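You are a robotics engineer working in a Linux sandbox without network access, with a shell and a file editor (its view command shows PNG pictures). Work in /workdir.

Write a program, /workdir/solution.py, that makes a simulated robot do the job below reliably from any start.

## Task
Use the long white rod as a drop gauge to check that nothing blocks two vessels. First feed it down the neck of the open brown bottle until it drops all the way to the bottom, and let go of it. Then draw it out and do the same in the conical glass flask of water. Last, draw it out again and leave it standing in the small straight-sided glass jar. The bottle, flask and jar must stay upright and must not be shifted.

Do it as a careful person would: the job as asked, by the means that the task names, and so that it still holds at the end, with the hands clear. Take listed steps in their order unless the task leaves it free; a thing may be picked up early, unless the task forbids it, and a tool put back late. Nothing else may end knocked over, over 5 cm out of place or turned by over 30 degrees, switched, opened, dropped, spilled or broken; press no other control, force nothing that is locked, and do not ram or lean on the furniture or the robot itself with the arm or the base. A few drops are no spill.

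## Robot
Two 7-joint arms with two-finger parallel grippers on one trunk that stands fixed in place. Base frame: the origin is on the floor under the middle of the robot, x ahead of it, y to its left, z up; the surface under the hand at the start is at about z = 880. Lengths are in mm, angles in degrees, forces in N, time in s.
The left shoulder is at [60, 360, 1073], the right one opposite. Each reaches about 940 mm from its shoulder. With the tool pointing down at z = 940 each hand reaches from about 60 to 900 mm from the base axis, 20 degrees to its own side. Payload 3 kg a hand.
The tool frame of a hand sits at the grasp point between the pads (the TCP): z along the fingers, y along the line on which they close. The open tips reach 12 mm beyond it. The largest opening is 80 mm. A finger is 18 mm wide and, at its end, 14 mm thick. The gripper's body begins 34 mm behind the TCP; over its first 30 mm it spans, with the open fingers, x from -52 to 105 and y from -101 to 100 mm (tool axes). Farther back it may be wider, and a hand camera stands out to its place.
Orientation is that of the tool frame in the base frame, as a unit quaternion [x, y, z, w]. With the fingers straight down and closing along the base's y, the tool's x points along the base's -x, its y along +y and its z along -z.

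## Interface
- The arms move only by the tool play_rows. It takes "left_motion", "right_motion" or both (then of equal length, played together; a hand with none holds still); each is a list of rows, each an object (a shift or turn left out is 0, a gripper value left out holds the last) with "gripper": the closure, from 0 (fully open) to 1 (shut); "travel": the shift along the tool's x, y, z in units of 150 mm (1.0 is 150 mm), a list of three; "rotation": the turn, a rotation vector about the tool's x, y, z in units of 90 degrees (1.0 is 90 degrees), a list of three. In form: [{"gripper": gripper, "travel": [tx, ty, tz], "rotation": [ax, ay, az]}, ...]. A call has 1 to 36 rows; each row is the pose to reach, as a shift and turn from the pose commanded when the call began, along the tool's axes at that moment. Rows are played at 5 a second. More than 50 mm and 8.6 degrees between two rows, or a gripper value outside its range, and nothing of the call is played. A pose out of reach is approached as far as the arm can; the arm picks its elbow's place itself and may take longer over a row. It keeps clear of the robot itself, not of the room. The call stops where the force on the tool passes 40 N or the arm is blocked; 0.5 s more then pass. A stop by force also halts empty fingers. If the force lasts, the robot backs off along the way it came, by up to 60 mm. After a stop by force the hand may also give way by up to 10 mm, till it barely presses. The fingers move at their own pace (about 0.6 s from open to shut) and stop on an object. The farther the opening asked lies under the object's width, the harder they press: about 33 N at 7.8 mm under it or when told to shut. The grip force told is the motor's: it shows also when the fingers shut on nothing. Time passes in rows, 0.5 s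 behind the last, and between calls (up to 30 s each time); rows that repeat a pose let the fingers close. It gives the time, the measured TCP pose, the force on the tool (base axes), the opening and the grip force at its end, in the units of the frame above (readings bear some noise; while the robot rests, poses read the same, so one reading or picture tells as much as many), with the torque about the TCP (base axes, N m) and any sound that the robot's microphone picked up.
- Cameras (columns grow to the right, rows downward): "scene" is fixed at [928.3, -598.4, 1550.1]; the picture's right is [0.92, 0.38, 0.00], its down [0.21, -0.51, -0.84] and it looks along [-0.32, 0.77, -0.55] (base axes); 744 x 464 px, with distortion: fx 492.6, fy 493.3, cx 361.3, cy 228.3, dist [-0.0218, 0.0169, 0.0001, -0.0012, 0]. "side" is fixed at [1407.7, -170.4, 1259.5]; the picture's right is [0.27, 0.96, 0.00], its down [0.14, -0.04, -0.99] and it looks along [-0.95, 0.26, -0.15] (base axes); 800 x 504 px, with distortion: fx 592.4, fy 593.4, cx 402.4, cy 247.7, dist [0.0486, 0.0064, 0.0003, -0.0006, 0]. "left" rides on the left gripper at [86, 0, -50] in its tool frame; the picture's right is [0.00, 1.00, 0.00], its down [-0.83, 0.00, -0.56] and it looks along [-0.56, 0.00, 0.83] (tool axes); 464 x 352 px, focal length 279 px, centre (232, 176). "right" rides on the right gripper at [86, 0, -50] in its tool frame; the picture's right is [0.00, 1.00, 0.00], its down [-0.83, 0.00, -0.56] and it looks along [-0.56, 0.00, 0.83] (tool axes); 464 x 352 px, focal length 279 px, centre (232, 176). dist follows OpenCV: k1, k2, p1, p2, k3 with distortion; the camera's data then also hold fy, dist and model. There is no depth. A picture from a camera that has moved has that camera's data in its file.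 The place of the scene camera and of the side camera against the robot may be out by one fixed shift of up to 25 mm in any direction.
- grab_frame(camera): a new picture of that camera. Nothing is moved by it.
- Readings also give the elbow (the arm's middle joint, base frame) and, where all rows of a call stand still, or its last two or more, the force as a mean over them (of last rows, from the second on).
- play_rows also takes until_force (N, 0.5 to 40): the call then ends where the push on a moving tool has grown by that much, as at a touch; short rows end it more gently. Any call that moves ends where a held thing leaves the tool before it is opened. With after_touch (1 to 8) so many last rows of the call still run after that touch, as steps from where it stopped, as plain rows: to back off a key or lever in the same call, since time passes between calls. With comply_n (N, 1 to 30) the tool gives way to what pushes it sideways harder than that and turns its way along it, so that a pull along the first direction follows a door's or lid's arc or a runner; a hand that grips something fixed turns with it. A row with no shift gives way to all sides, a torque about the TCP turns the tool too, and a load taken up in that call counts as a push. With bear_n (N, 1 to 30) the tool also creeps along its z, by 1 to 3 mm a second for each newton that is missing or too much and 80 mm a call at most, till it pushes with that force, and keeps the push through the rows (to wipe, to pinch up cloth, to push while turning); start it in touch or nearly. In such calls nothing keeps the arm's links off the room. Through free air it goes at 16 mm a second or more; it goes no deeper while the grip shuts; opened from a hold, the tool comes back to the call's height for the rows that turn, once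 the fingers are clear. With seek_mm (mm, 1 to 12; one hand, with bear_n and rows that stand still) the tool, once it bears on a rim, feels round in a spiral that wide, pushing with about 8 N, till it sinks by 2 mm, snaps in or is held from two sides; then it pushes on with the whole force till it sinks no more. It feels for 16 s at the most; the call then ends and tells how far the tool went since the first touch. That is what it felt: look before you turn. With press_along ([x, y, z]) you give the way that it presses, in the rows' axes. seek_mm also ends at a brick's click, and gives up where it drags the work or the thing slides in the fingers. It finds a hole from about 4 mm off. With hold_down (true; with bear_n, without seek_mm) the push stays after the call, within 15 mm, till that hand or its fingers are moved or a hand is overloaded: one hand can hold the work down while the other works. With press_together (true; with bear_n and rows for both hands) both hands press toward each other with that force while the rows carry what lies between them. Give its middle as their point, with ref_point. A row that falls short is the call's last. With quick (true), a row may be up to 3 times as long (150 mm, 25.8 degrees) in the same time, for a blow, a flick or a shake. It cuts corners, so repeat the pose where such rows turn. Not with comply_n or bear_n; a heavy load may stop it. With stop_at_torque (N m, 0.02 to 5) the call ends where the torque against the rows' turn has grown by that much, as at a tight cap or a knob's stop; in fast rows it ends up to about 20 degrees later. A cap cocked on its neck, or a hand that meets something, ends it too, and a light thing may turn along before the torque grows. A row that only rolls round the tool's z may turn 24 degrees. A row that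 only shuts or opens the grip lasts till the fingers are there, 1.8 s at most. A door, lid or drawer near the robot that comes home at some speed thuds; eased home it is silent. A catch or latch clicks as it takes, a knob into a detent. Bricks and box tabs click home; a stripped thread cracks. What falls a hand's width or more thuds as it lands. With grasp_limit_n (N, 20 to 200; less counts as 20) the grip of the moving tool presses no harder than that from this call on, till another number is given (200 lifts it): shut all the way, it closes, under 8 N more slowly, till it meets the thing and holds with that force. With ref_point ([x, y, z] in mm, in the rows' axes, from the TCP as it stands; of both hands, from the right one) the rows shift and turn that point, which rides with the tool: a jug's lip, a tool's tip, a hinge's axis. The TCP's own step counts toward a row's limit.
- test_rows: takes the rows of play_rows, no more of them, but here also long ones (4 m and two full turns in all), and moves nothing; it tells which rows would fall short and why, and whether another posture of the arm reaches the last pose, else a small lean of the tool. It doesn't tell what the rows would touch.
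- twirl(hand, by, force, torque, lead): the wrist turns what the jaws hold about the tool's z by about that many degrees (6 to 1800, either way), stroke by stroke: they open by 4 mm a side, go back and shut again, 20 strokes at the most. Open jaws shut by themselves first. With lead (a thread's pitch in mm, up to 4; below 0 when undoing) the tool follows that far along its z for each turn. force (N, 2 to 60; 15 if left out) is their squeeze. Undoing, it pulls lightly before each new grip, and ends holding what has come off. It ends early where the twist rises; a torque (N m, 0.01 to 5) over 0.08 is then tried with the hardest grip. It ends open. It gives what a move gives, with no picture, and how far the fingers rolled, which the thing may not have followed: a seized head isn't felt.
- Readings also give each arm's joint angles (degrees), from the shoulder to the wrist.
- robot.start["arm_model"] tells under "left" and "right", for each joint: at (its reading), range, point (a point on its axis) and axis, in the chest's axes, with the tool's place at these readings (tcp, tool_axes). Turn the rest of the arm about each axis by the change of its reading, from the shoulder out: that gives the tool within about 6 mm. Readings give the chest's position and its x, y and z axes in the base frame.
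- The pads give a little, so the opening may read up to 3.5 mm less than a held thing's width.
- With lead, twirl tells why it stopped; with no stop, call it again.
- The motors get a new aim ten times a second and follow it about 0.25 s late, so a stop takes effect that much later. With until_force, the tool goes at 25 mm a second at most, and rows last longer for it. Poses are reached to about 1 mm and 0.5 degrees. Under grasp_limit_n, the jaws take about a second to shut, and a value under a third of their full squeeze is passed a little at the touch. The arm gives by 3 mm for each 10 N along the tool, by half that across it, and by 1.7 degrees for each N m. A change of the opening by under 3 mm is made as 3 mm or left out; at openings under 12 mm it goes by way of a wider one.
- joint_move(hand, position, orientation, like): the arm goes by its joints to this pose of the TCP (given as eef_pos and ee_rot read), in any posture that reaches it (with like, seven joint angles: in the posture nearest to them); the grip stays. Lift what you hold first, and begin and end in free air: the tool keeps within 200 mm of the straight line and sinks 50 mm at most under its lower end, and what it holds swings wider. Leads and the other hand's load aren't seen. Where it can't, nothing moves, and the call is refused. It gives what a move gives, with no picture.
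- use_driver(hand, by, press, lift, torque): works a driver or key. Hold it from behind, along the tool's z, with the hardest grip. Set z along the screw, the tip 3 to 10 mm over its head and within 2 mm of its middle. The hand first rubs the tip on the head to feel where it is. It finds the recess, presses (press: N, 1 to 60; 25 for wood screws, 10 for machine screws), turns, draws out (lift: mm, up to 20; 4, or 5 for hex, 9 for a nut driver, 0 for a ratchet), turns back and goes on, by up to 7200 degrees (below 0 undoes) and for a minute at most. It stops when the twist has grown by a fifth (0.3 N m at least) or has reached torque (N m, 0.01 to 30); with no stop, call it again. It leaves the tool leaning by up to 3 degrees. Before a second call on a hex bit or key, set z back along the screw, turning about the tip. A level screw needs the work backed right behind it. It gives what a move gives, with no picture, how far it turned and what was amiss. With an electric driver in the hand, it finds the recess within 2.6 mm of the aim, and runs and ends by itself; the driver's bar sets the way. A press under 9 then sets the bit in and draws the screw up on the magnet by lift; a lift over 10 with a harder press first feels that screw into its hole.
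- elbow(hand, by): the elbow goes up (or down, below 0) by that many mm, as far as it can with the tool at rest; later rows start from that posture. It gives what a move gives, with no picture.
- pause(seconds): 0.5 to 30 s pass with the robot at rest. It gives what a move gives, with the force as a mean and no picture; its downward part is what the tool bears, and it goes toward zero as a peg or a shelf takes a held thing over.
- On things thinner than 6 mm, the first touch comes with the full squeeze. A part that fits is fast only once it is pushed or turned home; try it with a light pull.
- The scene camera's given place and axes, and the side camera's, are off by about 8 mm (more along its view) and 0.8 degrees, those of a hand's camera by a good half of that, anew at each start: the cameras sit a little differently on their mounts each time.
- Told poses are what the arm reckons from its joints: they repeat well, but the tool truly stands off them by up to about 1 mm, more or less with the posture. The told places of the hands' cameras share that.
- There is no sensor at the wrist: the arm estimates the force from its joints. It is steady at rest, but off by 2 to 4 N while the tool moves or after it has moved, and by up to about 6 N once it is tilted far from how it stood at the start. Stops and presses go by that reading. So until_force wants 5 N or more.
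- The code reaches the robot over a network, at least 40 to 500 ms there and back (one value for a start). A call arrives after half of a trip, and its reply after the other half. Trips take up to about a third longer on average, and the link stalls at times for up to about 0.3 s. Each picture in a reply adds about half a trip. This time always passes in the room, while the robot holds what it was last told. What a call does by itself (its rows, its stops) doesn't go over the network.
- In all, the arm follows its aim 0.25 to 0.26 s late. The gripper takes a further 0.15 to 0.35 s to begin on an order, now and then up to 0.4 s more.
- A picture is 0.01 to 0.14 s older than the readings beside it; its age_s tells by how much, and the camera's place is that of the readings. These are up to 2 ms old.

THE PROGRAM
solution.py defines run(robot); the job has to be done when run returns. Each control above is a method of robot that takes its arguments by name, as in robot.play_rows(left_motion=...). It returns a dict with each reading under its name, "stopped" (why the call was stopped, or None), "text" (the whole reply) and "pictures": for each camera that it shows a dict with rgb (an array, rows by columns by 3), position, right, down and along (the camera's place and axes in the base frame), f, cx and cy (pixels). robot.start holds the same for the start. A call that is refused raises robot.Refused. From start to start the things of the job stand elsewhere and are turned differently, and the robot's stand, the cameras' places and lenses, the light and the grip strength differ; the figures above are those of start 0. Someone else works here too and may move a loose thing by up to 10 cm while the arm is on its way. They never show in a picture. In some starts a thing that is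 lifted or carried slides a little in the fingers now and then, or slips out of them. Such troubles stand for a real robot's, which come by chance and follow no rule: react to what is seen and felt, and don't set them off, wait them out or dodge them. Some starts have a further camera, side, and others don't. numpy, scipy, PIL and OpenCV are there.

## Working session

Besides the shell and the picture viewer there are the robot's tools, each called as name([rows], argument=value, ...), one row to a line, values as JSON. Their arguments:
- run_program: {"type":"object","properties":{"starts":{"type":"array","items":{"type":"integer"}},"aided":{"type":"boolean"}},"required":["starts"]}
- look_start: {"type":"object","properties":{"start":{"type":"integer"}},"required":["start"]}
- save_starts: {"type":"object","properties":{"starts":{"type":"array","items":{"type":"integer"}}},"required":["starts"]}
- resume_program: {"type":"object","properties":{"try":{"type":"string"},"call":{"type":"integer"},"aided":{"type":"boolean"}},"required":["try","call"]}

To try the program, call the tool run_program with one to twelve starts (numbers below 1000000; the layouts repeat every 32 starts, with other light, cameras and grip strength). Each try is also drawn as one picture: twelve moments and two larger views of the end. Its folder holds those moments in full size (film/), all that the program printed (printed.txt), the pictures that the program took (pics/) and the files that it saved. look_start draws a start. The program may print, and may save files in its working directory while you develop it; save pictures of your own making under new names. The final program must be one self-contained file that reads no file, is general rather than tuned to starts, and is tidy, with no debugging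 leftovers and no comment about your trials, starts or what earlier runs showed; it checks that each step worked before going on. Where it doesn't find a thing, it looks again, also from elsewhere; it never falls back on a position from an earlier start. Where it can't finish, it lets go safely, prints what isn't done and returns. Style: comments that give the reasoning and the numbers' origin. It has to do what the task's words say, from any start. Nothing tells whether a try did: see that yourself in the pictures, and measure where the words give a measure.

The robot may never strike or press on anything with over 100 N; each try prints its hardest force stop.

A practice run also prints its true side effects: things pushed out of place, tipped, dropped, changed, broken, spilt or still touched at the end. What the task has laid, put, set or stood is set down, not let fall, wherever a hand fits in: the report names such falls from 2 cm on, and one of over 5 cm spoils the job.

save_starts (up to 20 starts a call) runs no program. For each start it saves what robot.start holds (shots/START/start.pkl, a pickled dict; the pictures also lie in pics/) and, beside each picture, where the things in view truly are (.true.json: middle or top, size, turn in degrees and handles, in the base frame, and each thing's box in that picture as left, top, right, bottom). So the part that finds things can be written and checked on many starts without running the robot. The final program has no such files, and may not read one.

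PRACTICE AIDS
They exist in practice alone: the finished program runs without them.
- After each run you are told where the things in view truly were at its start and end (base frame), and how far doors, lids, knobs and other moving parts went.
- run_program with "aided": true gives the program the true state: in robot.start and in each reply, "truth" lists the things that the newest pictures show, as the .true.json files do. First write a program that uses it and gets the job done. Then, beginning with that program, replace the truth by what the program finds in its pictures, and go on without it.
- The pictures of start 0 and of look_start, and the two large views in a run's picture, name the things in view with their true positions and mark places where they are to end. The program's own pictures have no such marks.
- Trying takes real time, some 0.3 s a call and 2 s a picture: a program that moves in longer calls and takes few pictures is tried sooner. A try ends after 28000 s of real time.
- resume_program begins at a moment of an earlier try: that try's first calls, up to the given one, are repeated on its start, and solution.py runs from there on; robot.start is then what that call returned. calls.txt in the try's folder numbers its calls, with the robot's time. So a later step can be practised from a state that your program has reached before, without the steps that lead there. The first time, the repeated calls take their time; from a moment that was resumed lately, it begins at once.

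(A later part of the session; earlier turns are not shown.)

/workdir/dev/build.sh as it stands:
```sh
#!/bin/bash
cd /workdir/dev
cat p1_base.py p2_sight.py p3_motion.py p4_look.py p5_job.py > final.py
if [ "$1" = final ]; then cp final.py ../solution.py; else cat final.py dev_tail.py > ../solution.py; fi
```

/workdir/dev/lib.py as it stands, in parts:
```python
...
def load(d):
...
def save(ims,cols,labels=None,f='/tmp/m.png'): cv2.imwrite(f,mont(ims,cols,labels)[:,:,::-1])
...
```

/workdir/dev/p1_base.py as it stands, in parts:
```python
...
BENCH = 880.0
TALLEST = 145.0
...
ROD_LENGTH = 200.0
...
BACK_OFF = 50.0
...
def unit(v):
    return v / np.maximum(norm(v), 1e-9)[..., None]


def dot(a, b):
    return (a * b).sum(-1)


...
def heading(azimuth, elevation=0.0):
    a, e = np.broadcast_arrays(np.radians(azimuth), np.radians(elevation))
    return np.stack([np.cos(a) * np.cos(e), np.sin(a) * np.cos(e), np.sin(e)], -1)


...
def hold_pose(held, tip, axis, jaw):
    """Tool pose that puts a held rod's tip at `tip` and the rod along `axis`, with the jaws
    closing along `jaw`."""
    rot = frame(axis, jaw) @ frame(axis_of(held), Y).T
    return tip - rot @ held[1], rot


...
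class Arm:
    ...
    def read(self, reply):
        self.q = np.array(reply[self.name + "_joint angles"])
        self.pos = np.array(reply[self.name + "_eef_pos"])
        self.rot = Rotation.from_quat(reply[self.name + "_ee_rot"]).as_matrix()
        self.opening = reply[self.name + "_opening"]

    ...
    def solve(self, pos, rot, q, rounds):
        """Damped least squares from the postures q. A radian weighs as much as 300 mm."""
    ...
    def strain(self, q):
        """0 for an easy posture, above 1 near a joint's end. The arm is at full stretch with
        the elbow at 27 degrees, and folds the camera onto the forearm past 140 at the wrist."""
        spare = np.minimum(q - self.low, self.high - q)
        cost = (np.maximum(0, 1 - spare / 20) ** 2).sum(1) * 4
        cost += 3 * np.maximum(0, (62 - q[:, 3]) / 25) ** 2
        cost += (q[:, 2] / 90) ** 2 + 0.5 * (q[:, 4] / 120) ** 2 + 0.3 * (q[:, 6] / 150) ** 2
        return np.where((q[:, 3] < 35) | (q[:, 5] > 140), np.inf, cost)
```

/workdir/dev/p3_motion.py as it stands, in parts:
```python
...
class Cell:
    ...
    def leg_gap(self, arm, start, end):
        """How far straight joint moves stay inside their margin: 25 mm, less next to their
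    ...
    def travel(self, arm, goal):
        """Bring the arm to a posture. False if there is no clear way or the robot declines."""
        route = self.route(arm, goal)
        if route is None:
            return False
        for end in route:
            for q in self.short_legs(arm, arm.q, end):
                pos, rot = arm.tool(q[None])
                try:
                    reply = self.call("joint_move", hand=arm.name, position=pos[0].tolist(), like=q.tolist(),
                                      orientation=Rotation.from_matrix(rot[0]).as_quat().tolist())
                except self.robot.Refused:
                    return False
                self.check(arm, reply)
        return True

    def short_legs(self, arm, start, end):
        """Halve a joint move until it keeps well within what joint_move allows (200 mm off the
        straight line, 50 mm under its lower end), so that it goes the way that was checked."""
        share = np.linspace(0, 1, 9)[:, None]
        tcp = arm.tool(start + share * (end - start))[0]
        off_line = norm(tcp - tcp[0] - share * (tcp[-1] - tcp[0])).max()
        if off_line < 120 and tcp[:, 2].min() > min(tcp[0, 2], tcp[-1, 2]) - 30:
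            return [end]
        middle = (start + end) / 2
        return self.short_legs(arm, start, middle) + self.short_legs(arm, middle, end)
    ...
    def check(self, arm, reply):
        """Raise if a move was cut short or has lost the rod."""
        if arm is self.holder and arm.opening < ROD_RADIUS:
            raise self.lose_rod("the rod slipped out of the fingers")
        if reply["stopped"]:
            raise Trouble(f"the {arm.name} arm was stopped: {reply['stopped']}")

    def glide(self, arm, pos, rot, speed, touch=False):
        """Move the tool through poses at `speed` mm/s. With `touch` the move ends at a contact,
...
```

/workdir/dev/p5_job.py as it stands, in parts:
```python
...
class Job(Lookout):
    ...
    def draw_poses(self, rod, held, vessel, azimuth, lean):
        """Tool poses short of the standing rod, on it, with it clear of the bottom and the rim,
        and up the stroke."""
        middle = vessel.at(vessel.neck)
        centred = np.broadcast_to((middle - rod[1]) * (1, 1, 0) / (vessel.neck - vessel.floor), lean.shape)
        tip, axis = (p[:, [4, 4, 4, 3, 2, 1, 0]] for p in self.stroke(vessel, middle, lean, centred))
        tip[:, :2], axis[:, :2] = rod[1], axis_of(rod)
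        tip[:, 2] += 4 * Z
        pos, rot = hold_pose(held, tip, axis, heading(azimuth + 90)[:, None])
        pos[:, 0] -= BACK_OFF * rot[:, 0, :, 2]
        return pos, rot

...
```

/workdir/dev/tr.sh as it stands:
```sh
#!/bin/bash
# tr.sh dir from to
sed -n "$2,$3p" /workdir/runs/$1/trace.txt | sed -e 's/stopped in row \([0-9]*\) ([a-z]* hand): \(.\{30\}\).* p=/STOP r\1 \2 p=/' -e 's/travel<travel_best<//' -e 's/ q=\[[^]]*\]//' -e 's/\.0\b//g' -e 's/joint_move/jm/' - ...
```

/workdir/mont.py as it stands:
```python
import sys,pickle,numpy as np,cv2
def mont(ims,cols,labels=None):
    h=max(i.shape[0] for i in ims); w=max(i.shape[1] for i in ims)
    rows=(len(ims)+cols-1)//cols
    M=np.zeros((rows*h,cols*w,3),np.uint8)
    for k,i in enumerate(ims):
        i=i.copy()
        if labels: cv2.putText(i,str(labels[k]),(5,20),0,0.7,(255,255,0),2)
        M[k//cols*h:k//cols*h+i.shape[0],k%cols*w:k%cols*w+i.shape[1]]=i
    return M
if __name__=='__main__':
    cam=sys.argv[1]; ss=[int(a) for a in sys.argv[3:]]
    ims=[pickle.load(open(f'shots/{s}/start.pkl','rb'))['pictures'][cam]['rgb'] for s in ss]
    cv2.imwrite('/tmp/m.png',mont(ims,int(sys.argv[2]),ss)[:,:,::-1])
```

```bash
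cd /workdir/dev && export OMP_NUM_THREADS=1 OPENBLAS_NUM_THREADS=1; python - <<'E'
import re
def sub(f,a,b):
    s=open(f).read(); assert s.count(a)==1,(f,a,s.count(a)); open(f,'w').write(s.replace(a,b))
sub('p3_motion.py','''                except self.robot.Refused:
                    return False
                self.check(arm, reply)
        return True
''','''                except self.robot.Refused:
                    self.rise(arm)
                    return False
                self.check(arm, reply)
        return True

    def rise(self, arm):
        """joint_move wants to begin in free air, and judges that itself: give it some more."""
        pos = arm.pos + self.random.uniform((-30, -30, 30), (30, 30, 50), (20, 3))
        q, reached = arm.solve(pos, np.tile(arm.rot, (20, 1, 1)), np.tile(arm.q, (20, 1)), 25)
        clear = reached & (self.leg_gap(arm, np.tile(arm.q, (20, 1)), q) >= 0)
        if clear.any() and arm.pos[2] < BENCH + TALLEST + 1.5 * ROD_LENGTH:
            self.glide(arm, pos[clear.argmax()], arm.rot, 50)
''')
sub('p1_base.py','''        the elbow at 27 degrees, and folds the camera onto the forearm past 140 at the wrist."""''',
'''        the elbow at 27 degrees. The wrist spins when it is straight, at 0, and folds the camera
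        onto the forearm past 140."""''')
sub('p1_base.py','''        cost += 3 * np.maximum(0, (62 - q[:, 3]) / 25) ** 2
''','''        cost += 3 * np.maximum(0, (62 - q[:, 3]) / 25) ** 2 + 2 * np.maximum(0, 1 - q[:, 5] / 20) ** 2
''')
sub('p5_job.py','''        pos, rot = hold_pose(held, tip, axis, heading(azimuth + 90)[:, None])
        pos[:, 0] -= BACK_OFF * rot[:, 0, :, 2]
''','''        jaw = heading(azimuth + 90)[:, None]
        pos, rot = hold_pose(held, tip, axis, jaw)
        # Aimed 3 mm inward, about its error, the jaws take the rod off the rim and not against it.
        pos[:, :2] += jaw * dot(jaw, 3 * unit((middle - rod[0]) * (1, 1, 0)))[..., None]
        pos[:, 0] -= BACK_OFF * rot[:, 0, :, 2]
''')
E
./build.sh; sed -n 1,200p fake.py | head -90; python fake.py 13 18 2>&1 | tail -12
```

```text
"""Kinematic stand-in for the robot, to try the planner offline."""
import sys,pickle,json,glob,time,numpy as np,types,os
sys.path.insert(0,'/workdir/dev')
from scipy.spatial.transform import Rotation as R
import final as S
class Refused(Exception): pass
class Fake:
    Refused=Refused
    def __init__(s,n):
        s.start=pickle.load(open(f'/workdir/shots/{n}/start.pkl','rb')); s.truth={}
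        for f in glob.glob(f'/workdir/shots/{n}/pics/*.true.json'):
            for t in json.load(open(f))['things']: s.truth[t['name']]=t
        s.st={k:v for k,v in s.start.items() if k.startswith(('left_','right_'))}; s.st['stopped']=None
        s.arm={h:S.Arm(h,s.start) for h in('left','right')}; s.n=0; s.job=None; s.minq4=999; s.ev=[]
    def set(s,h,q):
        p,r=s.arm[h].tool(np.array([q])); s.st[h+'_eef_pos']=p[0]; s.st[h+'_ee_rot']=R.from_matrix(r[0]).as_quat(); s.st[h+'_joint angles']=q; s.minq4=min(s.minq4,q[3])
    def joint_move(s,hand,like,**k): s.n+=1; s.set(hand,np.array(like)); return dict(s.st)
    def play_rows(s,until_force=None,**k):
        s.n+=1; (n,rows),=k.items(); h=n[:-7]; p0=np.array(s.st[h+'_eef_pos']); r0=R.from_quat(s.st[h+'_ee_rot']); stop=None
        for row in rows:
            if 'gripper' in row: s.st[h+'_opening']=max(7,80*(1-row['gripper'])); continue
            p=p0+r0.apply(np.array(row['travel'])*150); r=(r0*R.from_rotvec(np.array(row['rotation'])*90,degrees=True)).as_matrix()
            q,ok=s.arm[h].solve(p[None],r[None],np.array([s.st[h+'_joint angles']]),20)
            if not ok[0]: s.ev.append('short')
            s.set(h,q[0]); j=s.job
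            if until_force:
                if j.holder is j.arms[h=='right']:
                    tip=p+r@j.held[1]; v=min(j.vessels,key=lambda v:np.linalg.norm((v.foot-tip)[:2]))
                    if tip[2]<880+v.floor-1: stop='touch'; break
                elif (p+r@[0,0,12])[2]-9*abs(r[2,0])<879: stop='touch'; break
        return dict(s.st,stopped=stop)
S.fit_lying=lambda shots,rod:(rod,1)
S.slide=lambda shots,rod,reach:rod
class J(S.Job):
    def snap(j,arm): return types.SimpleNamespace(arm=arm,eye=arm.pos+arm.rot@arm.camera_at)
    def recheck(j,*a): pass
    def see_held(j,*a): return True
    def see_standing(j,*a): return True
    def watch(j,arm,vessel,path):
        s=S.Job.watch(j,arm,vessel,path); d=s.eye-vessel.at(vessel.height)
        j.robot.ev.append('w(%d,%d,%d)'%(S.norm(d),np.degrees(np.arcsin(S.unit(d)[2])),np.degrees(np.arccos(min(1,abs(S.unit(d*(1,1,0))@arm.rot[:,1])))))); return s
    def find_missing(j):
        if j.vessels[0].sure: return
        T=j.robot.truth
        for v,n in zip(j.vessels,("lab bottle","conical flask","rod jar")): v.foot=np.array(T[n]['centre'][:2]+[880.]); v.sure=True
        t=T['white stirring rod']; j.resting=np.array(t['centre'])+np.outer((100,-100),S.heading(t['yaw']-90))
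        if os.environ.get('MOVE'):
            g=np.random.default_rng(j.robot.seed)
            for _ in range(100):
                r=j.resting.mean(0)+S.heading(g.uniform(0,360))*g.uniform(50,150)+np.outer((100,-100),S.heading(g.uniform(0,360)))
                if min(S.norm(S.along(r,np.arange(0,201,5))-v.foot).min()-v.profile[1,1] for v in j.vessels)>6: break
            j.resting=r
if __name__=='__main__':
    import traceback
    for n in map(int,sys.argv[1:]):
        f=Fake(n%32); f.seed=n; j=J(f); f.job=j; t=time.time(); ev=f.ev
        for name in('pass_over','feed','draw_out','pick_up'):
            def wrap(fn,name):
                def g(*a):
                    fn(*a); ev.append(name[:4].upper()+(':'+j.holder.name[0]+str(round(np.degrees(np.arctan2(*(j.held[1]-j.held[0])[[0,2]])))) if j.holder else ''))
                    if j.holder: ev[-1]+='t%d'%np.degrees(np.arccos(abs(S.axis_of(j.carried())[2]))) if name=='draw_out' else 'h%d'%(j.holder.pos[2]-880) if name=='pass_over' else ''
                return g
            setattr(j,name,wrap(getattr(j,name),name))
        tb=j.travel_best
        def tbw(arm,q,cost):
            i=tb(arm,q,cost); ev.append(f'{cost[i]:.1f}'+('' if i==cost.argmin() else '*')); return i
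        j.travel_best=tbw
        try:
            if os.environ.get('MOVE'): j.find_missing(); j.pick_up(j.vessels[0]); j.pass_over(j.vessels[0]); j.finish()
            else:
                for v in j.vessels: j.gauge(v)
                j.finish()
            res='ok'
        except S.Trouble as e: res='TROUBLE '+str(e)+' '+'<'.join(x.name for x in traceback.extract_tb(e.__traceback__)[1:])
        print(n,res,f.n,round(time.time()-t),round(f.minq4),' '.join(ev),flush=True)
13 ok 74 9 61 0.4 PICK:r90 3.5 3.4 1.0 PASS:l40h240 0.3 0.6 w(360,33,4) FEED 0.8 2.4 w(360,33,10) DRAW:l30t0 0.6 0.6 w(360,33,12) FEED 0.6 0.7 w(360,33,12) DRAW:l30t0 0.2 0.7 w(360,33,5) FEED
18 ok 90 10 56 4.7 PICK:l90 3.3 4.4 0.7 PASS:r30h236 2.6 0.9 0.2 PASS:l40h201 0.5 4.9 w(756,21,2) FEED 1.3 6.5 w(756,21,2) DRAW:l30t0 0.9 3.1 w(450,21,7) FEED 3.6 2.7 w(576,33,7) DRAW:l60t0 2.6 1.9 w(360,33,4) FEED
```

run_program(starts=[13,33,34,35,36,38,39,40], aided=true)

```text
start 13: the program ran to its end; ended at 569 s after 259 calls; force stops 5, the hardest at 56 N; side effects: none; picture: runs/013_start13/film.png
truly, at the start (base frame, mm): white stirring rod middle [620.0, 53.0, 884.0], turned -30.0 degrees; lab bottle middle [713.0, 241.0, 948.0], turned -38.0 degrees; conical flask middle [604.0, -146.0, 952.0], turned 180.0 degrees; rod jar middle [493.0, -160.0, 935.0], turned 123.0 degrees
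truly, at the end (base frame, mm): white stirring rod middle [599.0, -139.0, 984.0], turned -106.0 degrees; lab bottle middle [713.0, 241.0, 948.0], turned -38.0 degrees; conical flask middle [604.0, -146.0, 952.0], turned 180.0 degrees; rod jar middle [493.0, -160.0, 935.0], turned 123.0 degrees
truly, parts that move: yellow spray bottle trigger turns from 0 (shut) to 20 (open) degrees: -0 at the start, -0 to -0 on the way, -0 at the end; steel residue valve turns from 0 (shut) to 180 (open) degrees: 0 at the start, 0 to 0 on the way, 0 at the end
35  MOVED white stirring rod [620.0, 53.0, 884.0]->[586.0, 135.0, 884.0]
39 Setback: the fingers did not close on the rod.
90 The rod went down to the bottom of the bottle and stands there.
117 Setback: the rod is not seen in the flask.
135 Setback: the rod is no longer where it lay.
155 Setback: the rod is no longer where it lay.
173 Setback: the rod is no longer where it lay.
187 Setback: the rod is no longer where it lay.
193 Setback: the left arm was stopped: stopped (left hand): the force on the tool passed its limit at 42 N (the readings are from after the stop); the commanded pose is now the measured one.
198 Setback: the left arm was stopped: stopped (left hand): the force on the tool passed its limit at 44 N (the readings are from after the stop); the commanded pose is now the measured one.
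207 Setback: the left arm was stopped: stopped (left hand): the force on the tool passed its limit at 56 N (the readings are from after the stop); the commanded pose is now the measured one.
221 Setback: the rod is no longer where it lay.
233 Setback: the left arm was stopped: stopped (left hand): the force on the tool passed its limit at 50 N (the readings are from after the stop); the commanded pose is now the measured one.
240 Setback: the left arm was stopped: stopped (left hand): the force on the tool passed its limit at 40 N (the readings are from after the stop); the commanded pose is now the measured one.
258 Setback: the rod is no longer where it lay.
258 Not done: the rod has not been stood in the flask, the jar.

start 33: the program ran to its end; ended at 264 s after 128 calls; force stops 0; side effects: none; picture: runs/013_start33/film.png
truly, at the start (base frame, mm): white stirring rod middle [620.0, 103.0, 884.0], turned -30.0 degrees; lab bottle middle [880.0, 259.0, 948.0], turned -120.0 degrees; conical flask middle [780.0, -4.0, 952.0], turned 40.0 degrees; rod jar middle [510.0, 34.0, 935.0], turned 91.0 degrees
truly, at the end (base frame, mm): white stirring rod middle [503.0, 11.0, 987.0], turned -109.0 degrees; lab bottle middle [880.0, 259.0, 948.0], turned -120.0 degrees; conical flask middle [780.0, -4.0, 952.0], turned 40.0 degrees; rod jar middle [510.0, 34.0, 935.0], turned 91.0 degrees
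truly, parts that move: yellow spray bottle trigger turns from 0 (shut) to 20 (open) degrees: -0 at the start, -0 to -0 on the way, -0 at the end
68 The rod went down to the bottom of the bottle and stands there.
99 The rod went down to the bottom of the flask and stands there.
126 The rod went down to the bottom of the jar and stands there.

start 34: the program ran to its end; ended at 302 s after 149 calls; force stops 0; side effects: none; picture: runs/013_start34/film.png
truly, at the start (base frame, mm): white stirring rod middle [620.0, 53.0, 884.0], turned -30.0 degrees; lab bottle middle [813.0, 258.0, 948.0], turned -167.0 degrees; conical flask middle [640.0, 221.0, 952.0], turned -38.0 degrees; rod jar middle [657.0, -191.0, 935.0], turned 61.0 degrees
truly, at the end (base frame, mm): white stirring rod middle [643.0, -171.0, 988.0], turned -138.0 degrees; lab bottle middle [813.0, 258.0, 948.0], turned -167.0 degrees; conical flask middle [640.0, 221.0, 952.0], turned -38.0 degrees; rod jar middle [657.0, -191.0, 935.0], turned 61.0 degrees
34  MOVED white stirring rod [620.0, 53.0, 884.0]->[694.0, 62.0, 884.0]
38 Setback: the fingers did not close on the rod.
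89 The rod went down to the bottom of the bottle and stands there.
118 The rod went down to the bottom of the flask and stands there.
144 The rod went down to the bottom of the jar and stands there.

start 35: the program ran to its end; ended at 246 s after 127 calls; force stops 0; side effects: none; picture: runs/013_start35/film.png
truly, at the start (base frame, mm): white stirring rod middle [620.0, 53.0, 884.0], turned -30.0 degrees; lab bottle middle [886.0, 270.0, 948.0], turned -45.0 degrees; conical flask middle [868.0, -6.0, 952.0], turned 8.0 degrees; rod jar middle [669.0, -200.0, 935.0], turned 177.0 degrees
truly, at the end (base frame, mm): white stirring rod middle [662.0, -176.0, 987.0], turned -52.0 degrees; lab bottle middle [886.0, 270.0, 948.0], turned -45.0 degrees; conical flask middle [868.0, -6.0, 952.0], turned 8.0 degrees; rod jar middle [669.0, -200.0, 935.0], turned 177.0 degrees
truly, parts that move: yellow spray bottle trigger turns from 0 (shut) to 20 (open) degrees: -0 at the start, -0 to -0 on the way, -0 at the end
65 The rod went down to the bottom of the bottle and stands there.
97 The rod went down to the bottom of the flask and stands there.
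124 The rod went down to the bottom of the jar and stands there.

start 36: the program ran to its end; ended at 434 s after 207 calls; force stops 0; side effects: none; picture: runs/013_start36/film.png
truly, at the start (base frame, mm): white stirring rod middle [570.0, 53.0, 884.0], turned -30.0 degrees; lab bottle middle [655.0, 232.0, 948.0], turned -16.0 degrees; conical flask middle [810.0, -104.0, 952.0], turned -2.0 degrees; rod jar middle [398.0, -221.0, 935.0], turned 163.0 degrees
truly, at the end (base frame, mm): white stirring rod middle [391.0, -198.0, 988.0], turned 27.0 degrees; lab bottle middle [655.0, 232.0, 948.0], turned -16.0 degrees; conical flask middle [810.0, -104.0, 952.0], turned -2.0 degrees; rod jar middle [398.0, -221.0, 935.0], turned 163.0 degrees
truly, parts that move: yellow spray bottle trigger turns from 0 (shut) to 20 (open) degrees: -0 at the start, -0 to -0 on the way, -0 at the end
114 The rod went down to the bottom of the bottle and stands there.
141 The rod went down to the bottom of the flask and stands there.
163 Setback: the jar is not seen in its place.
204 The rod went down to the bottom of the jar and stands there.

start 38: the program ran to its end; ended at 322 s after 150 calls; force stops 0; side effects: none; picture: runs/013_start38/film.png
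truly, at the start (base frame, mm): white stirring rod middle [620.0, 3.0, 884.0], turned -30.0 degrees; lab bottle middle [874.0, 34.0, 948.0], turned 85.0 degrees; conical flask middle [778.0, 160.0, 952.0], turned 120.0 degrees; rod jar middle [811.0, -83.0, 935.0], turned 17.0 degrees; marker pen middle [784.0, -253.0, 889.0], turned -90.0 degrees
truly, at the end (base frame, mm): white stirring rod middle [796.0, -62.0, 987.0], turned -153.0 degrees; lab bottle middle [874.0, 34.0, 948.0], turned 85.0 degrees; conical flask middle [784.0, 165.0, 952.0], turned 117.0 degrees; rod jar middle [811.0, -83.0, 935.0], turned 17.0 degrees
34  MOVED white stirring rod [620.0, 3.0, 884.0]->[630.0, 75.0, 884.0]
38 Setback: the fingers did not close on the rod.
89 The rod went down to the bottom of the bottle and stands there.
119 The rod went down to the bottom of the flask and stands there.
127  MOVED conical flask [778.0, 160.0, 952.0]->[783.0, 168.0, 952.0]
129  MOVED conical flask [783.0, 168.0, 952.0]->[784.0, 165.0, 952.0]
146 The rod went down to the bottom of the jar and stands there.

start 39: the program ran to its end; ended at 249 s after 127 calls; force stops 0; side effects: none; picture: runs/013_start39/film.png
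truly, at the start (base frame, mm): white stirring rod middle [620.0, 53.0, 884.0], turned -30.0 degrees; lab bottle middle [717.0, 233.0, 948.0], turned 165.0 degrees; conical flask middle [695.0, -212.0, 952.0], turned 1.0 degrees; rod jar middle [592.0, -261.0, 935.0], turned 10.0 degrees
truly, at the end (base frame, mm): white stirring rod middle [574.0, -279.0, 987.0], turned -89.0 degrees; lab bottle middle [717.0, 233.0, 948.0], turned 165.0 degrees; conical flask middle [695.0, -212.0, 952.0], turned 1.0 degrees; rod jar middle [592.0, -261.0, 935.0], turned 10.0 degrees
65 The rod went down to the bottom of the bottle and stands there.
92 The rod went down to the bottom of the flask and stands there.
122 The rod went down to the bottom of the jar and stands there.

start 40: the program ran to its end; ended at 286 s after 126 calls; force stops 0; side effects: none; picture: runs/013_start40/film.png
truly, at the start (base frame, mm): white stirring rod middle [620.0, 53.0, 884.0], turned -30.0 degrees; lab bottle middle [768.0, 248.0, 948.0], turned 171.0 degrees; conical flask middle [927.0, 99.0, 952.0], turned 30.0 degrees; rod jar middle [709.0, -201.0, 935.0], turned -112.0 degrees
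truly, at the end (base frame, mm): white stirring rod middle [703.0, -177.0, 987.0], turned -19.0 degrees; lab bottle middle [768.0, 248.0, 948.0], turned 171.0 degrees; conical flask middle [927.0, 99.0, 952.0], turned 30.0 degrees; rod jar middle [709.0, -201.0, 935.0], turned -112.0 degrees
truly, parts that move: yellow spray bottle trigger turns from 0 (shut) to 20 (open) degrees: -0 at the start, -0 to -0 on the way, -0 at the end
67 The rod went down to the bottom of the bottle and stands there.
96 The rod went down to the bottom of the flask and stands there.
123 The rod went down to the bottom of the jar and stands there.
```

```bash
cd /workdir/dev && ./tr.sh 013_start13 40 52; echo ...; n=$(grep -n '^108 ' ../runs/013_start13/trace.txt | cut -d: -f1); ./tr.sh 013_start13 $n $((n+45)) | cut -c1-170;  grep -n "passed its limit" ../runs/013_start13/trace.txt | grep -v PRINT | sed 's/stopped (left.* p=/ p=/' | cut -c1-220
```

```text
31 55.9 pr right jaws<pick_up  p=[426.5, -271.5, 1129.7] F=[-0.9, 0.2, -0.9] o=35.5 g=0.1 ROD [620, 53, 884] -30 90
32 59.3 jm right pick_up  p=[644.2, 96.8, 1077.1] F=[-1.4, -1.9, -0.1] o=35.5 g=0 ROD [620, 53, 884] -30 90
33 64.8 pr right glide<pick_up  p=[644.4, 96.5, 962.1] F=[-2, -0.3, -0.5] o=35.5 g=0 ROD [620, 53, 884] -30 90
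34 64.8 gf right snap<pick_up  ROD [620, 53, 884] -30 90
   FIT lying q=0.81 lat=1.6 along=5.8 dtilt=-0
35 68.5 pr right glide<pick_up  p=[641, 92.5, 899.4] F=[-0.3, -1, -0.8] o=35.5 g=0 ROD [586, 135, 884] -27 90 MOVED white stirring rod [620, 53, 884]->[586, 135, 884]
36 71.5 pr right glide<shift<pick_up STOP r11 the force on the tool changed  p=[640.9, 92.2, 891.9] F=[-0.4, 0.1, 1.9] o=35.5 g=0 ROD [586, 135, 884] -27 90
37 72.6 pr right glide<shift<pick_up  p=[641, 92.2, 893.2] F=[1, -0.7, 0.6] o=35.5 g=0.1 ROD [586, 135, 884] -27 90
38 74.7 pr right jaws<grip<pick_up  p=[641.1, 92.3, 893.2] F=[1, -0.7, 0.5] o=0 g=35.2 ROD [586, 135, 884] -27 90
39 76.8 pr right jaws<grip<pick_up  p=[641, 92.3, 893.2] F=[0.9, -0.8, 0.5] o=35.9 g=0 ROD [586, 135, 884] -27 90
   PRINT Setback: the fingers did not close on the rod.
40 78.6 pr right jaws<let_go<back_off  p=[641, 92.3, 893.2] F=[0.9, -0.8, 0.6] o=35.9 g=0 ROD [586, 135, 884] -27 90
41 80.5 pr right glide<shift<let_go<back_off  p=[640.9, 91.8, 942.7] F=[-1.3, -1, 0.1] o=35.9 g=0.1 ROD [586, 135, 884] -27 90
...
108 223.3 gf right snap<look<watch<feed  ROD [603, -146, 1174] -108 180
   LIKE flask recheck p=0.7 q=0.47 err=[-1.68 -1.03]
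109 223.3 gf left snap<see_held<feed  ROD [603, -146, 1174] -108 180
   FIT held_feed q=0.62 lat=0.9 along=-0.7 dtilt=0.1
110 230.7 pr left glide<feed  p=[602.6, -146.6, 1099.5] F=[0.3, -0.6, -1.7] o=8 g=45.1 ROD [603, -146, 1028] -107 180 inhand_err=[-0.5  0.6 -0.5]
111 237.9 pr left glide<feed STOP r32 the force on the tool changed  p=[602.9, -147, 1055.4] F=[-0.1, -0.5, -0.5] o=8 g=45.1 ROD [603, -147, 984] -106 180 inhand_err=[-0.
112 239 pr left glide<shift<feed  p=[602.7, -146.8, 1056.1] F=[0.2, -0.6, -1.7] o=8 g=45.5 ROD [603, -147, 985] -106 180 inhand_err=[-0.6  0.7  0.1]
113 240.5 pr left glide<feed  p=[599.1, -138.2, 1056.7] F=[0.9, -0.5, -1.5] o=8 g=45.2 ROD [601, -141, 986] -106 177 inhand_err=[-0.4  0.8 -0.3]
114 242.6 pr left jaws<let_go<feed  p=[599.2, -138.3, 1056.6] F=[0.9, -0.4, -1.4] o=35.9 g=0.1 ROD [599, -139, 984] -106 176
115 245.1 pr left glide<shift<let_go<feed  p=[584, -116.1, 1098.5] F=[-0.1, -0.8, -1.6] o=35.9 g=0 ROD [599, -139, 984] -106 176
116 245.1 gf right snap<feed  ROD [599, -139, 984] -106 176
117 245.1 gf left snap<feed  ROD [599, -139, 984] -106 176
   FIT standing_flask q=0.30 lat=1.5 along=-0.1 dtilt=-0.7
   PRINT Setback: the rod is not seen in the flask.
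118 247.8 pr left jaws<let_go<back_off  p=[584, -116.1, 1098.6] F=[-0.1, -0.6, -1.7] o=35.9 g=0 ROD [599, -139, 984] -106 176
119 249.5 pr left glide<shift<let_go<back_off  p=[570.2, -92.6, 1139.8] F=[1.3, -0.7, -1.6] o=35.9 g=0.1 ROD [599, -139, 984] -106 176
120 252 jm left park<back_off  p=[390, 480.5, 1338.5] F=[1.8, 0.6, -1.1] o=35.9 g=0.1 ROD [599, -139, 984] -106 176
121 254.1 jm right park<back_off  p=[390.7, -480.1, 1339] F=[0.9, -1, -1] o=79.4 g=0.1 ROD [599, -139, 984] -106 176
122 257.2 jm left look<look_twice<find_missing  p=[665.9, 103.4, 1204.2] F=[0.7, -0.6, -1.5] o=35.9 g=0 ROD [599, -139, 984] -106 176
123 259.7 pr left jaws<look<look_twice<find_missing  p=[665.9, 103.3, 1204.6] F=[0.5, -0.6, -1.7] o=80 g=0.3 ROD [599, -139, 984] -106 176
124 259.7 gf left snap<look<look_twice<find_missing  ROD [599, -139, 984] -106 176
125 262.8 jm right look<look_twice<find_missing  p=[355.2, -75.7, 1204.1] F=[-0.1, -0.9, 2.4] o=79.4 g=0 ROD [599, -139, 984] -106 176
126 262.8 gf right snap<look<look_twice<find_missing  ROD [599, -139, 984] -106 176
127 265.1 jm right look<look_twice<find_rod<find_missing  p=[333.2, 52.1, 1085.6] F=[-0.2, -0.1, 0.2] o=79.4 g=0 ROD [599, -139, 984] -106 176
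128 265.1 gf right snap<look<look_twice<find_rod<find_missing  ROD [599, -139, 984] -106 176
129 268.7 jm left look<look_twice<find_rod<find_missing  p=[414.8, 250.3, 1086.5] F=[0.7, 0, -0.9] o=80 g=0.1 ROD [599, -139, 984] -106 176
130 268.7 gf left snap<look<look_twice<find_rod<find_missing  ROD [599, -139, 984] -106 176
   FIT lying q=0.54 lat=281 along=-261.5 dtilt=86
131 272.1 jm left park<pick_up  p=[391, 480, 1339] F=[-0.5, 0.8, 0] o=80 g=0 ROD [599, -139, 984] -106 176
132 274.4 pr right jaws<pick_up  p=[333.4, 52.2, 1085.5] F=[-0.6, 0, 0.5] o=36.3 g=0.1 ROD [599, -139, 984] -106 176
133 277 jm right pick_up  p=[492.9, 194.1, 1077.4] F=[-2.3, -2.8, -1.6] o=36.3 g=0.1 ROD [599, -139, 984] -106 176
134 282.6 pr right glide<pick_up  p=[491.8, 194.9, 962] F=[-3, -0.1, 0.4] o=36.3 g=0.1 ROD [599, -139, 984] -106 176
135 282.6 gf right snap<pick_up  ROD [599, -139, 984] -106 176
   FIT lying q=0.44 lat=269.8 along=-275.7 dtilt=86
   PRINT Setback: the rod is no longer where it lay.
136 285.1 jm right park<back_off  p=[602.6, -204.4, 1220.6] F=[-0.7, -0.7, 1.6] o=36.3 g=0 ROD [599, -139, 984] -106 176
137 287.3 jm right park<back_off  p=[390.5, -480.5, 1338.6] F=[1.1, 0.5, -1.6] o=36.3 g=0.1 ROD [599, -139, 984] -106 176
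138 289.5 jm left look<look_twice<find_missing  p=[262.7, 285.6, 1204] F=[-0.3, 1, -1] o=80 g=0.1 ROD [599, -139, 984] -106 176
139 289.5 gf left snap<look<look_twice<find_missing  ROD [599, -139, 984] -106 176
140 292.8 jm right look<look_twice<find_missing  p=[442.7, -23.9, 1204.2] F=[-0.2, -0.2, 0.3] o=36.3 g=0.1 ROD [599, -139, 984] -106 176
141 294.9 pr right jaws<look<look_twice<find_missing  p=[442.3, -24.1, 1204.3] F=[-0.7, -0.5, 0.3] o=79.6 g=0 ROD [599, -139, 984] -106 176
142 294.9 gf right snap<look<look_twice<find_missing  ROD [599, -139, 984] -106 176
143 298.3 jm left look<look_twice<find_rod<find_missing  p=[201.4, 516.3, 1075.8] F=[0.7, 0.9, -1.8] o=80 g=0 ROD [599, -139, 984] -106 176
144 298.3 gf left snap<look<look_twice<find_rod<find_missing  ROD [599, -139, 984] -106 176
145 301 jm left look<look_twice<find_rod<find_missing  p=[390.3, 417.6, 1075.2] F=[1.4, 0.8, -1.2] o=80 g=0.1 ROD [599, -139, 984] -106 176
146 301 gf left snap<look<look_twice<find_rod<find_missing  ROD [599, -139, 984] -106 176
232:193 419.6 joint_move left look<look_twice<find_missing  p=[58.4, 1074.4, 1169.0] F=[0.7, -1.4, 0.4] o=80.0 g=0.0 q=[-97, 18, 0, 87, 37, 62, -91] ROD [599.0, -139.0, 984.0] -106.0 176
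238:198 431.3 joint_move left look<look_twice<find_missing  p=[131.2, 1097.1, 1244.7] F=[-0.3, -12.9, -1.3] o=78.7 g=0.0 q=[-88, 22, 3, 70, 4, 66, -110] ROD [599.0, -139.0, 984.0] -106.0 176
248:207 452.0 joint_move left look<look_twice<find_rod<find_missing  p=[54.2, 1139.5, 1084.7] F=[-0.7, -3.6, -3.1] o=75.8 g=0.1 q=[-82, 26, -9, 94, -31, 25, -18] ROD [599.0, -139.0, 984.0] -106.0 176
278:233 511.3 joint_move left look<look_twice<find_rod<find_missing  p=[124.9, 1107.8, 1100.1] F=[2.0, -11.2, 0.6] o=79.8 g=0.1 q=[-91, 31, 3, 75, 18, 64, 15] ROD [599.0, -139.0, 984.0] -106.0 176
286:240 526.5 joint_move left look<look_twice<find_rod<find_missing  p=[208.3, 1079.2, 1216.9] F=[0.7, -1.1, 0.0] o=79.8 g=0.1 q=[-77, 19, 0, 79, -4, 59, -101] ROD [599.0, -139.0, 984.0] -106.0 176
```

View /workdir/runs/013_start13/film.png

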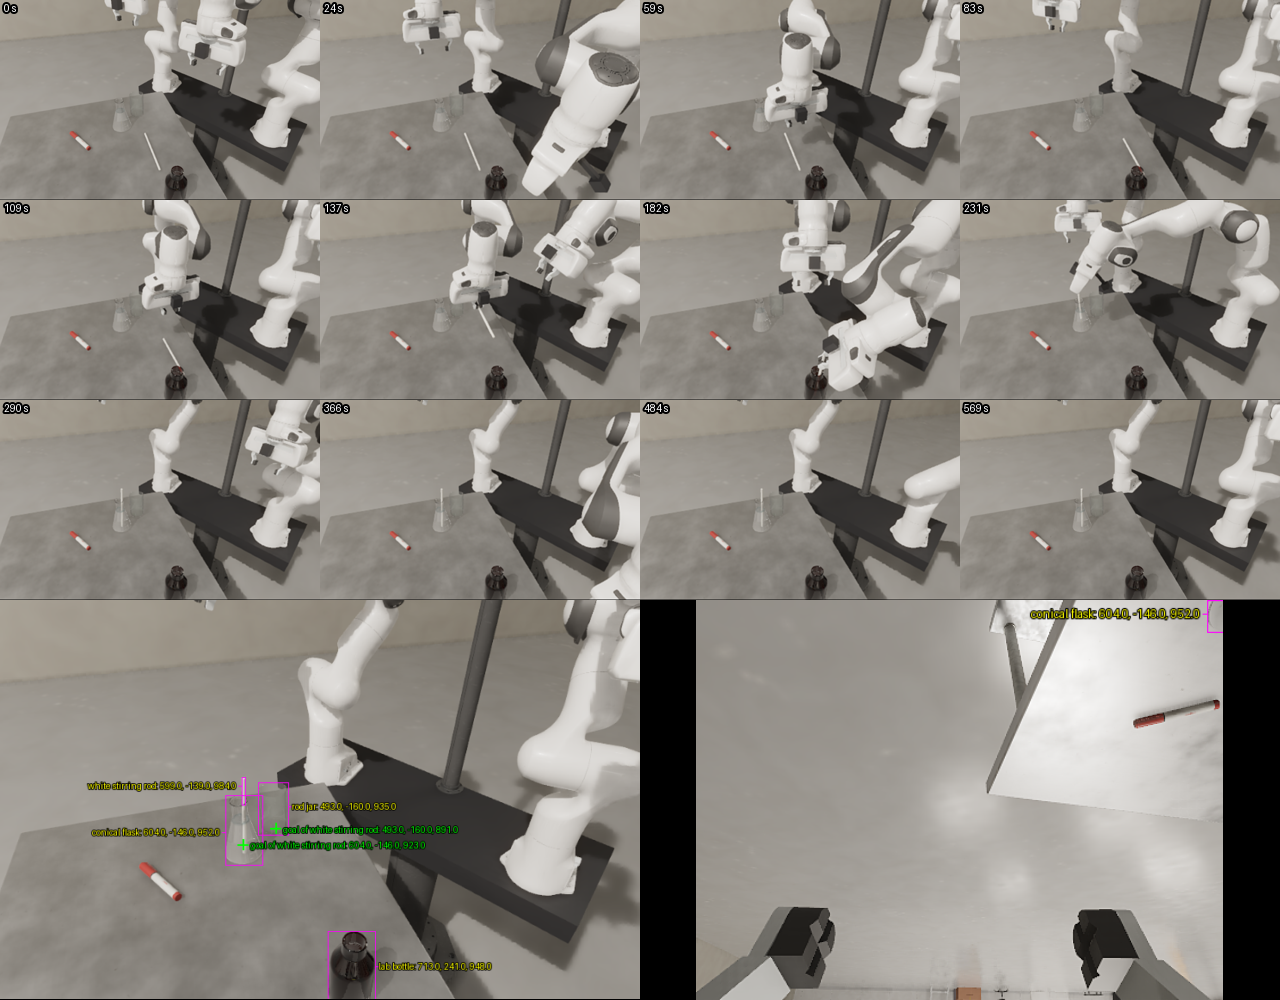

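```bash
cd /workdir/dev && export OMP_NUM_THREADS=1 OPENBLAS_NUM_THREADS=1; grep 'FIT lying' ../runs/013_start13/trace.txt ../runs/013_start36/trace.txt | cut -c9-; cat > a.py <<'E'
from lib import *
arms,shots=load('/workdir/runs/013_start13')
D={s.n:s for s in shots}
ims=[D[n].rgb for n in (116,117,128,130,135,144,146)]+[s.rgb for s in shots if 186<s.n<235][:5]
save(ims,4,[str(n) for n in (116,117,128,130,135,144,146)]+[str(s.n) for s in shots if 186<s.n<235][:5])
E
python a.py
```

```text
013_start13/trace.txt:   FIT lying q=0.84 lat=0.4 along=-0.2 dtilt=-0.0
013_start13/trace.txt:   FIT lying q=0.81 lat=1.6 along=5.8 dtilt=-0.0
013_start13/trace.txt:   FIT lying q=0.85 lat=0.1 along=-1.3 dtilt=0.0
013_start13/trace.txt:   FIT lying q=0.93 lat=0.7 along=-2.2 dtilt=-0.0
013_start13/trace.txt:   FIT lying q=0.54 lat=281.0 along=-261.5 dtilt=86.0
013_start13/trace.txt:   FIT lying q=0.44 lat=269.8 along=-275.7 dtilt=86.0
013_start13/trace.txt:   FIT lying q=0.23 lat=551.1 along=-337.6 dtilt=86.0
013_start13/trace.txt:   FIT lying q=0.68 lat=288.1 along=-744.5 dtilt=86.0
013_start13/trace.txt:   FIT lying q=0.28 lat=253.4 along=-737.8 dtilt=86.0
013_start13/trace.txt:   FIT lying q=0.43 lat=286.7 along=-994.2 dtilt=86.0
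013_start13/trace.txt:   FIT lying q=0.53 lat=286.6 along=-653.8 dtilt=86.0
013_start13/trace.txt:   FIT lying q=0.24 lat=259.3 along=-640.9 dtilt=86.0
013_start13/trace.txt:   FIT lying q=0.73 lat=631.1 along=-1197.6 dtilt=86.0
013_start13/trace.txt:   FIT lying q=0.25 lat=597.9 along=-1230.4 dtilt=86.0
013_start13/trace.txt:   FIT lying q=0.57 lat=475.9 along=-1175.5 dtilt=86.0
013_start13/trace.txt:   FIT lying q=0.22 lat=476.0 along=-1200.2 dtilt=86.0
013_start13/trace.txt:   FIT lying q=0.36 lat=1152.3 along=-322.2 dtilt=86.0
013_start13/trace.txt:   FIT lying q=0.53 lat=536.3 along=-570.2 dtilt=86.0
013_start13/trace.txt:   FIT lying q=0.03 lat=543.3 along=-570.6 dtilt=86.0
013_start36/trace.txt:   FIT lying q=0.92 lat=0.6 along=-2.8 dtilt=-0.0
013_start36/trace.txt:   FIT lying q=0.82 lat=0.5 along=6.2 dtilt=-0.0
```

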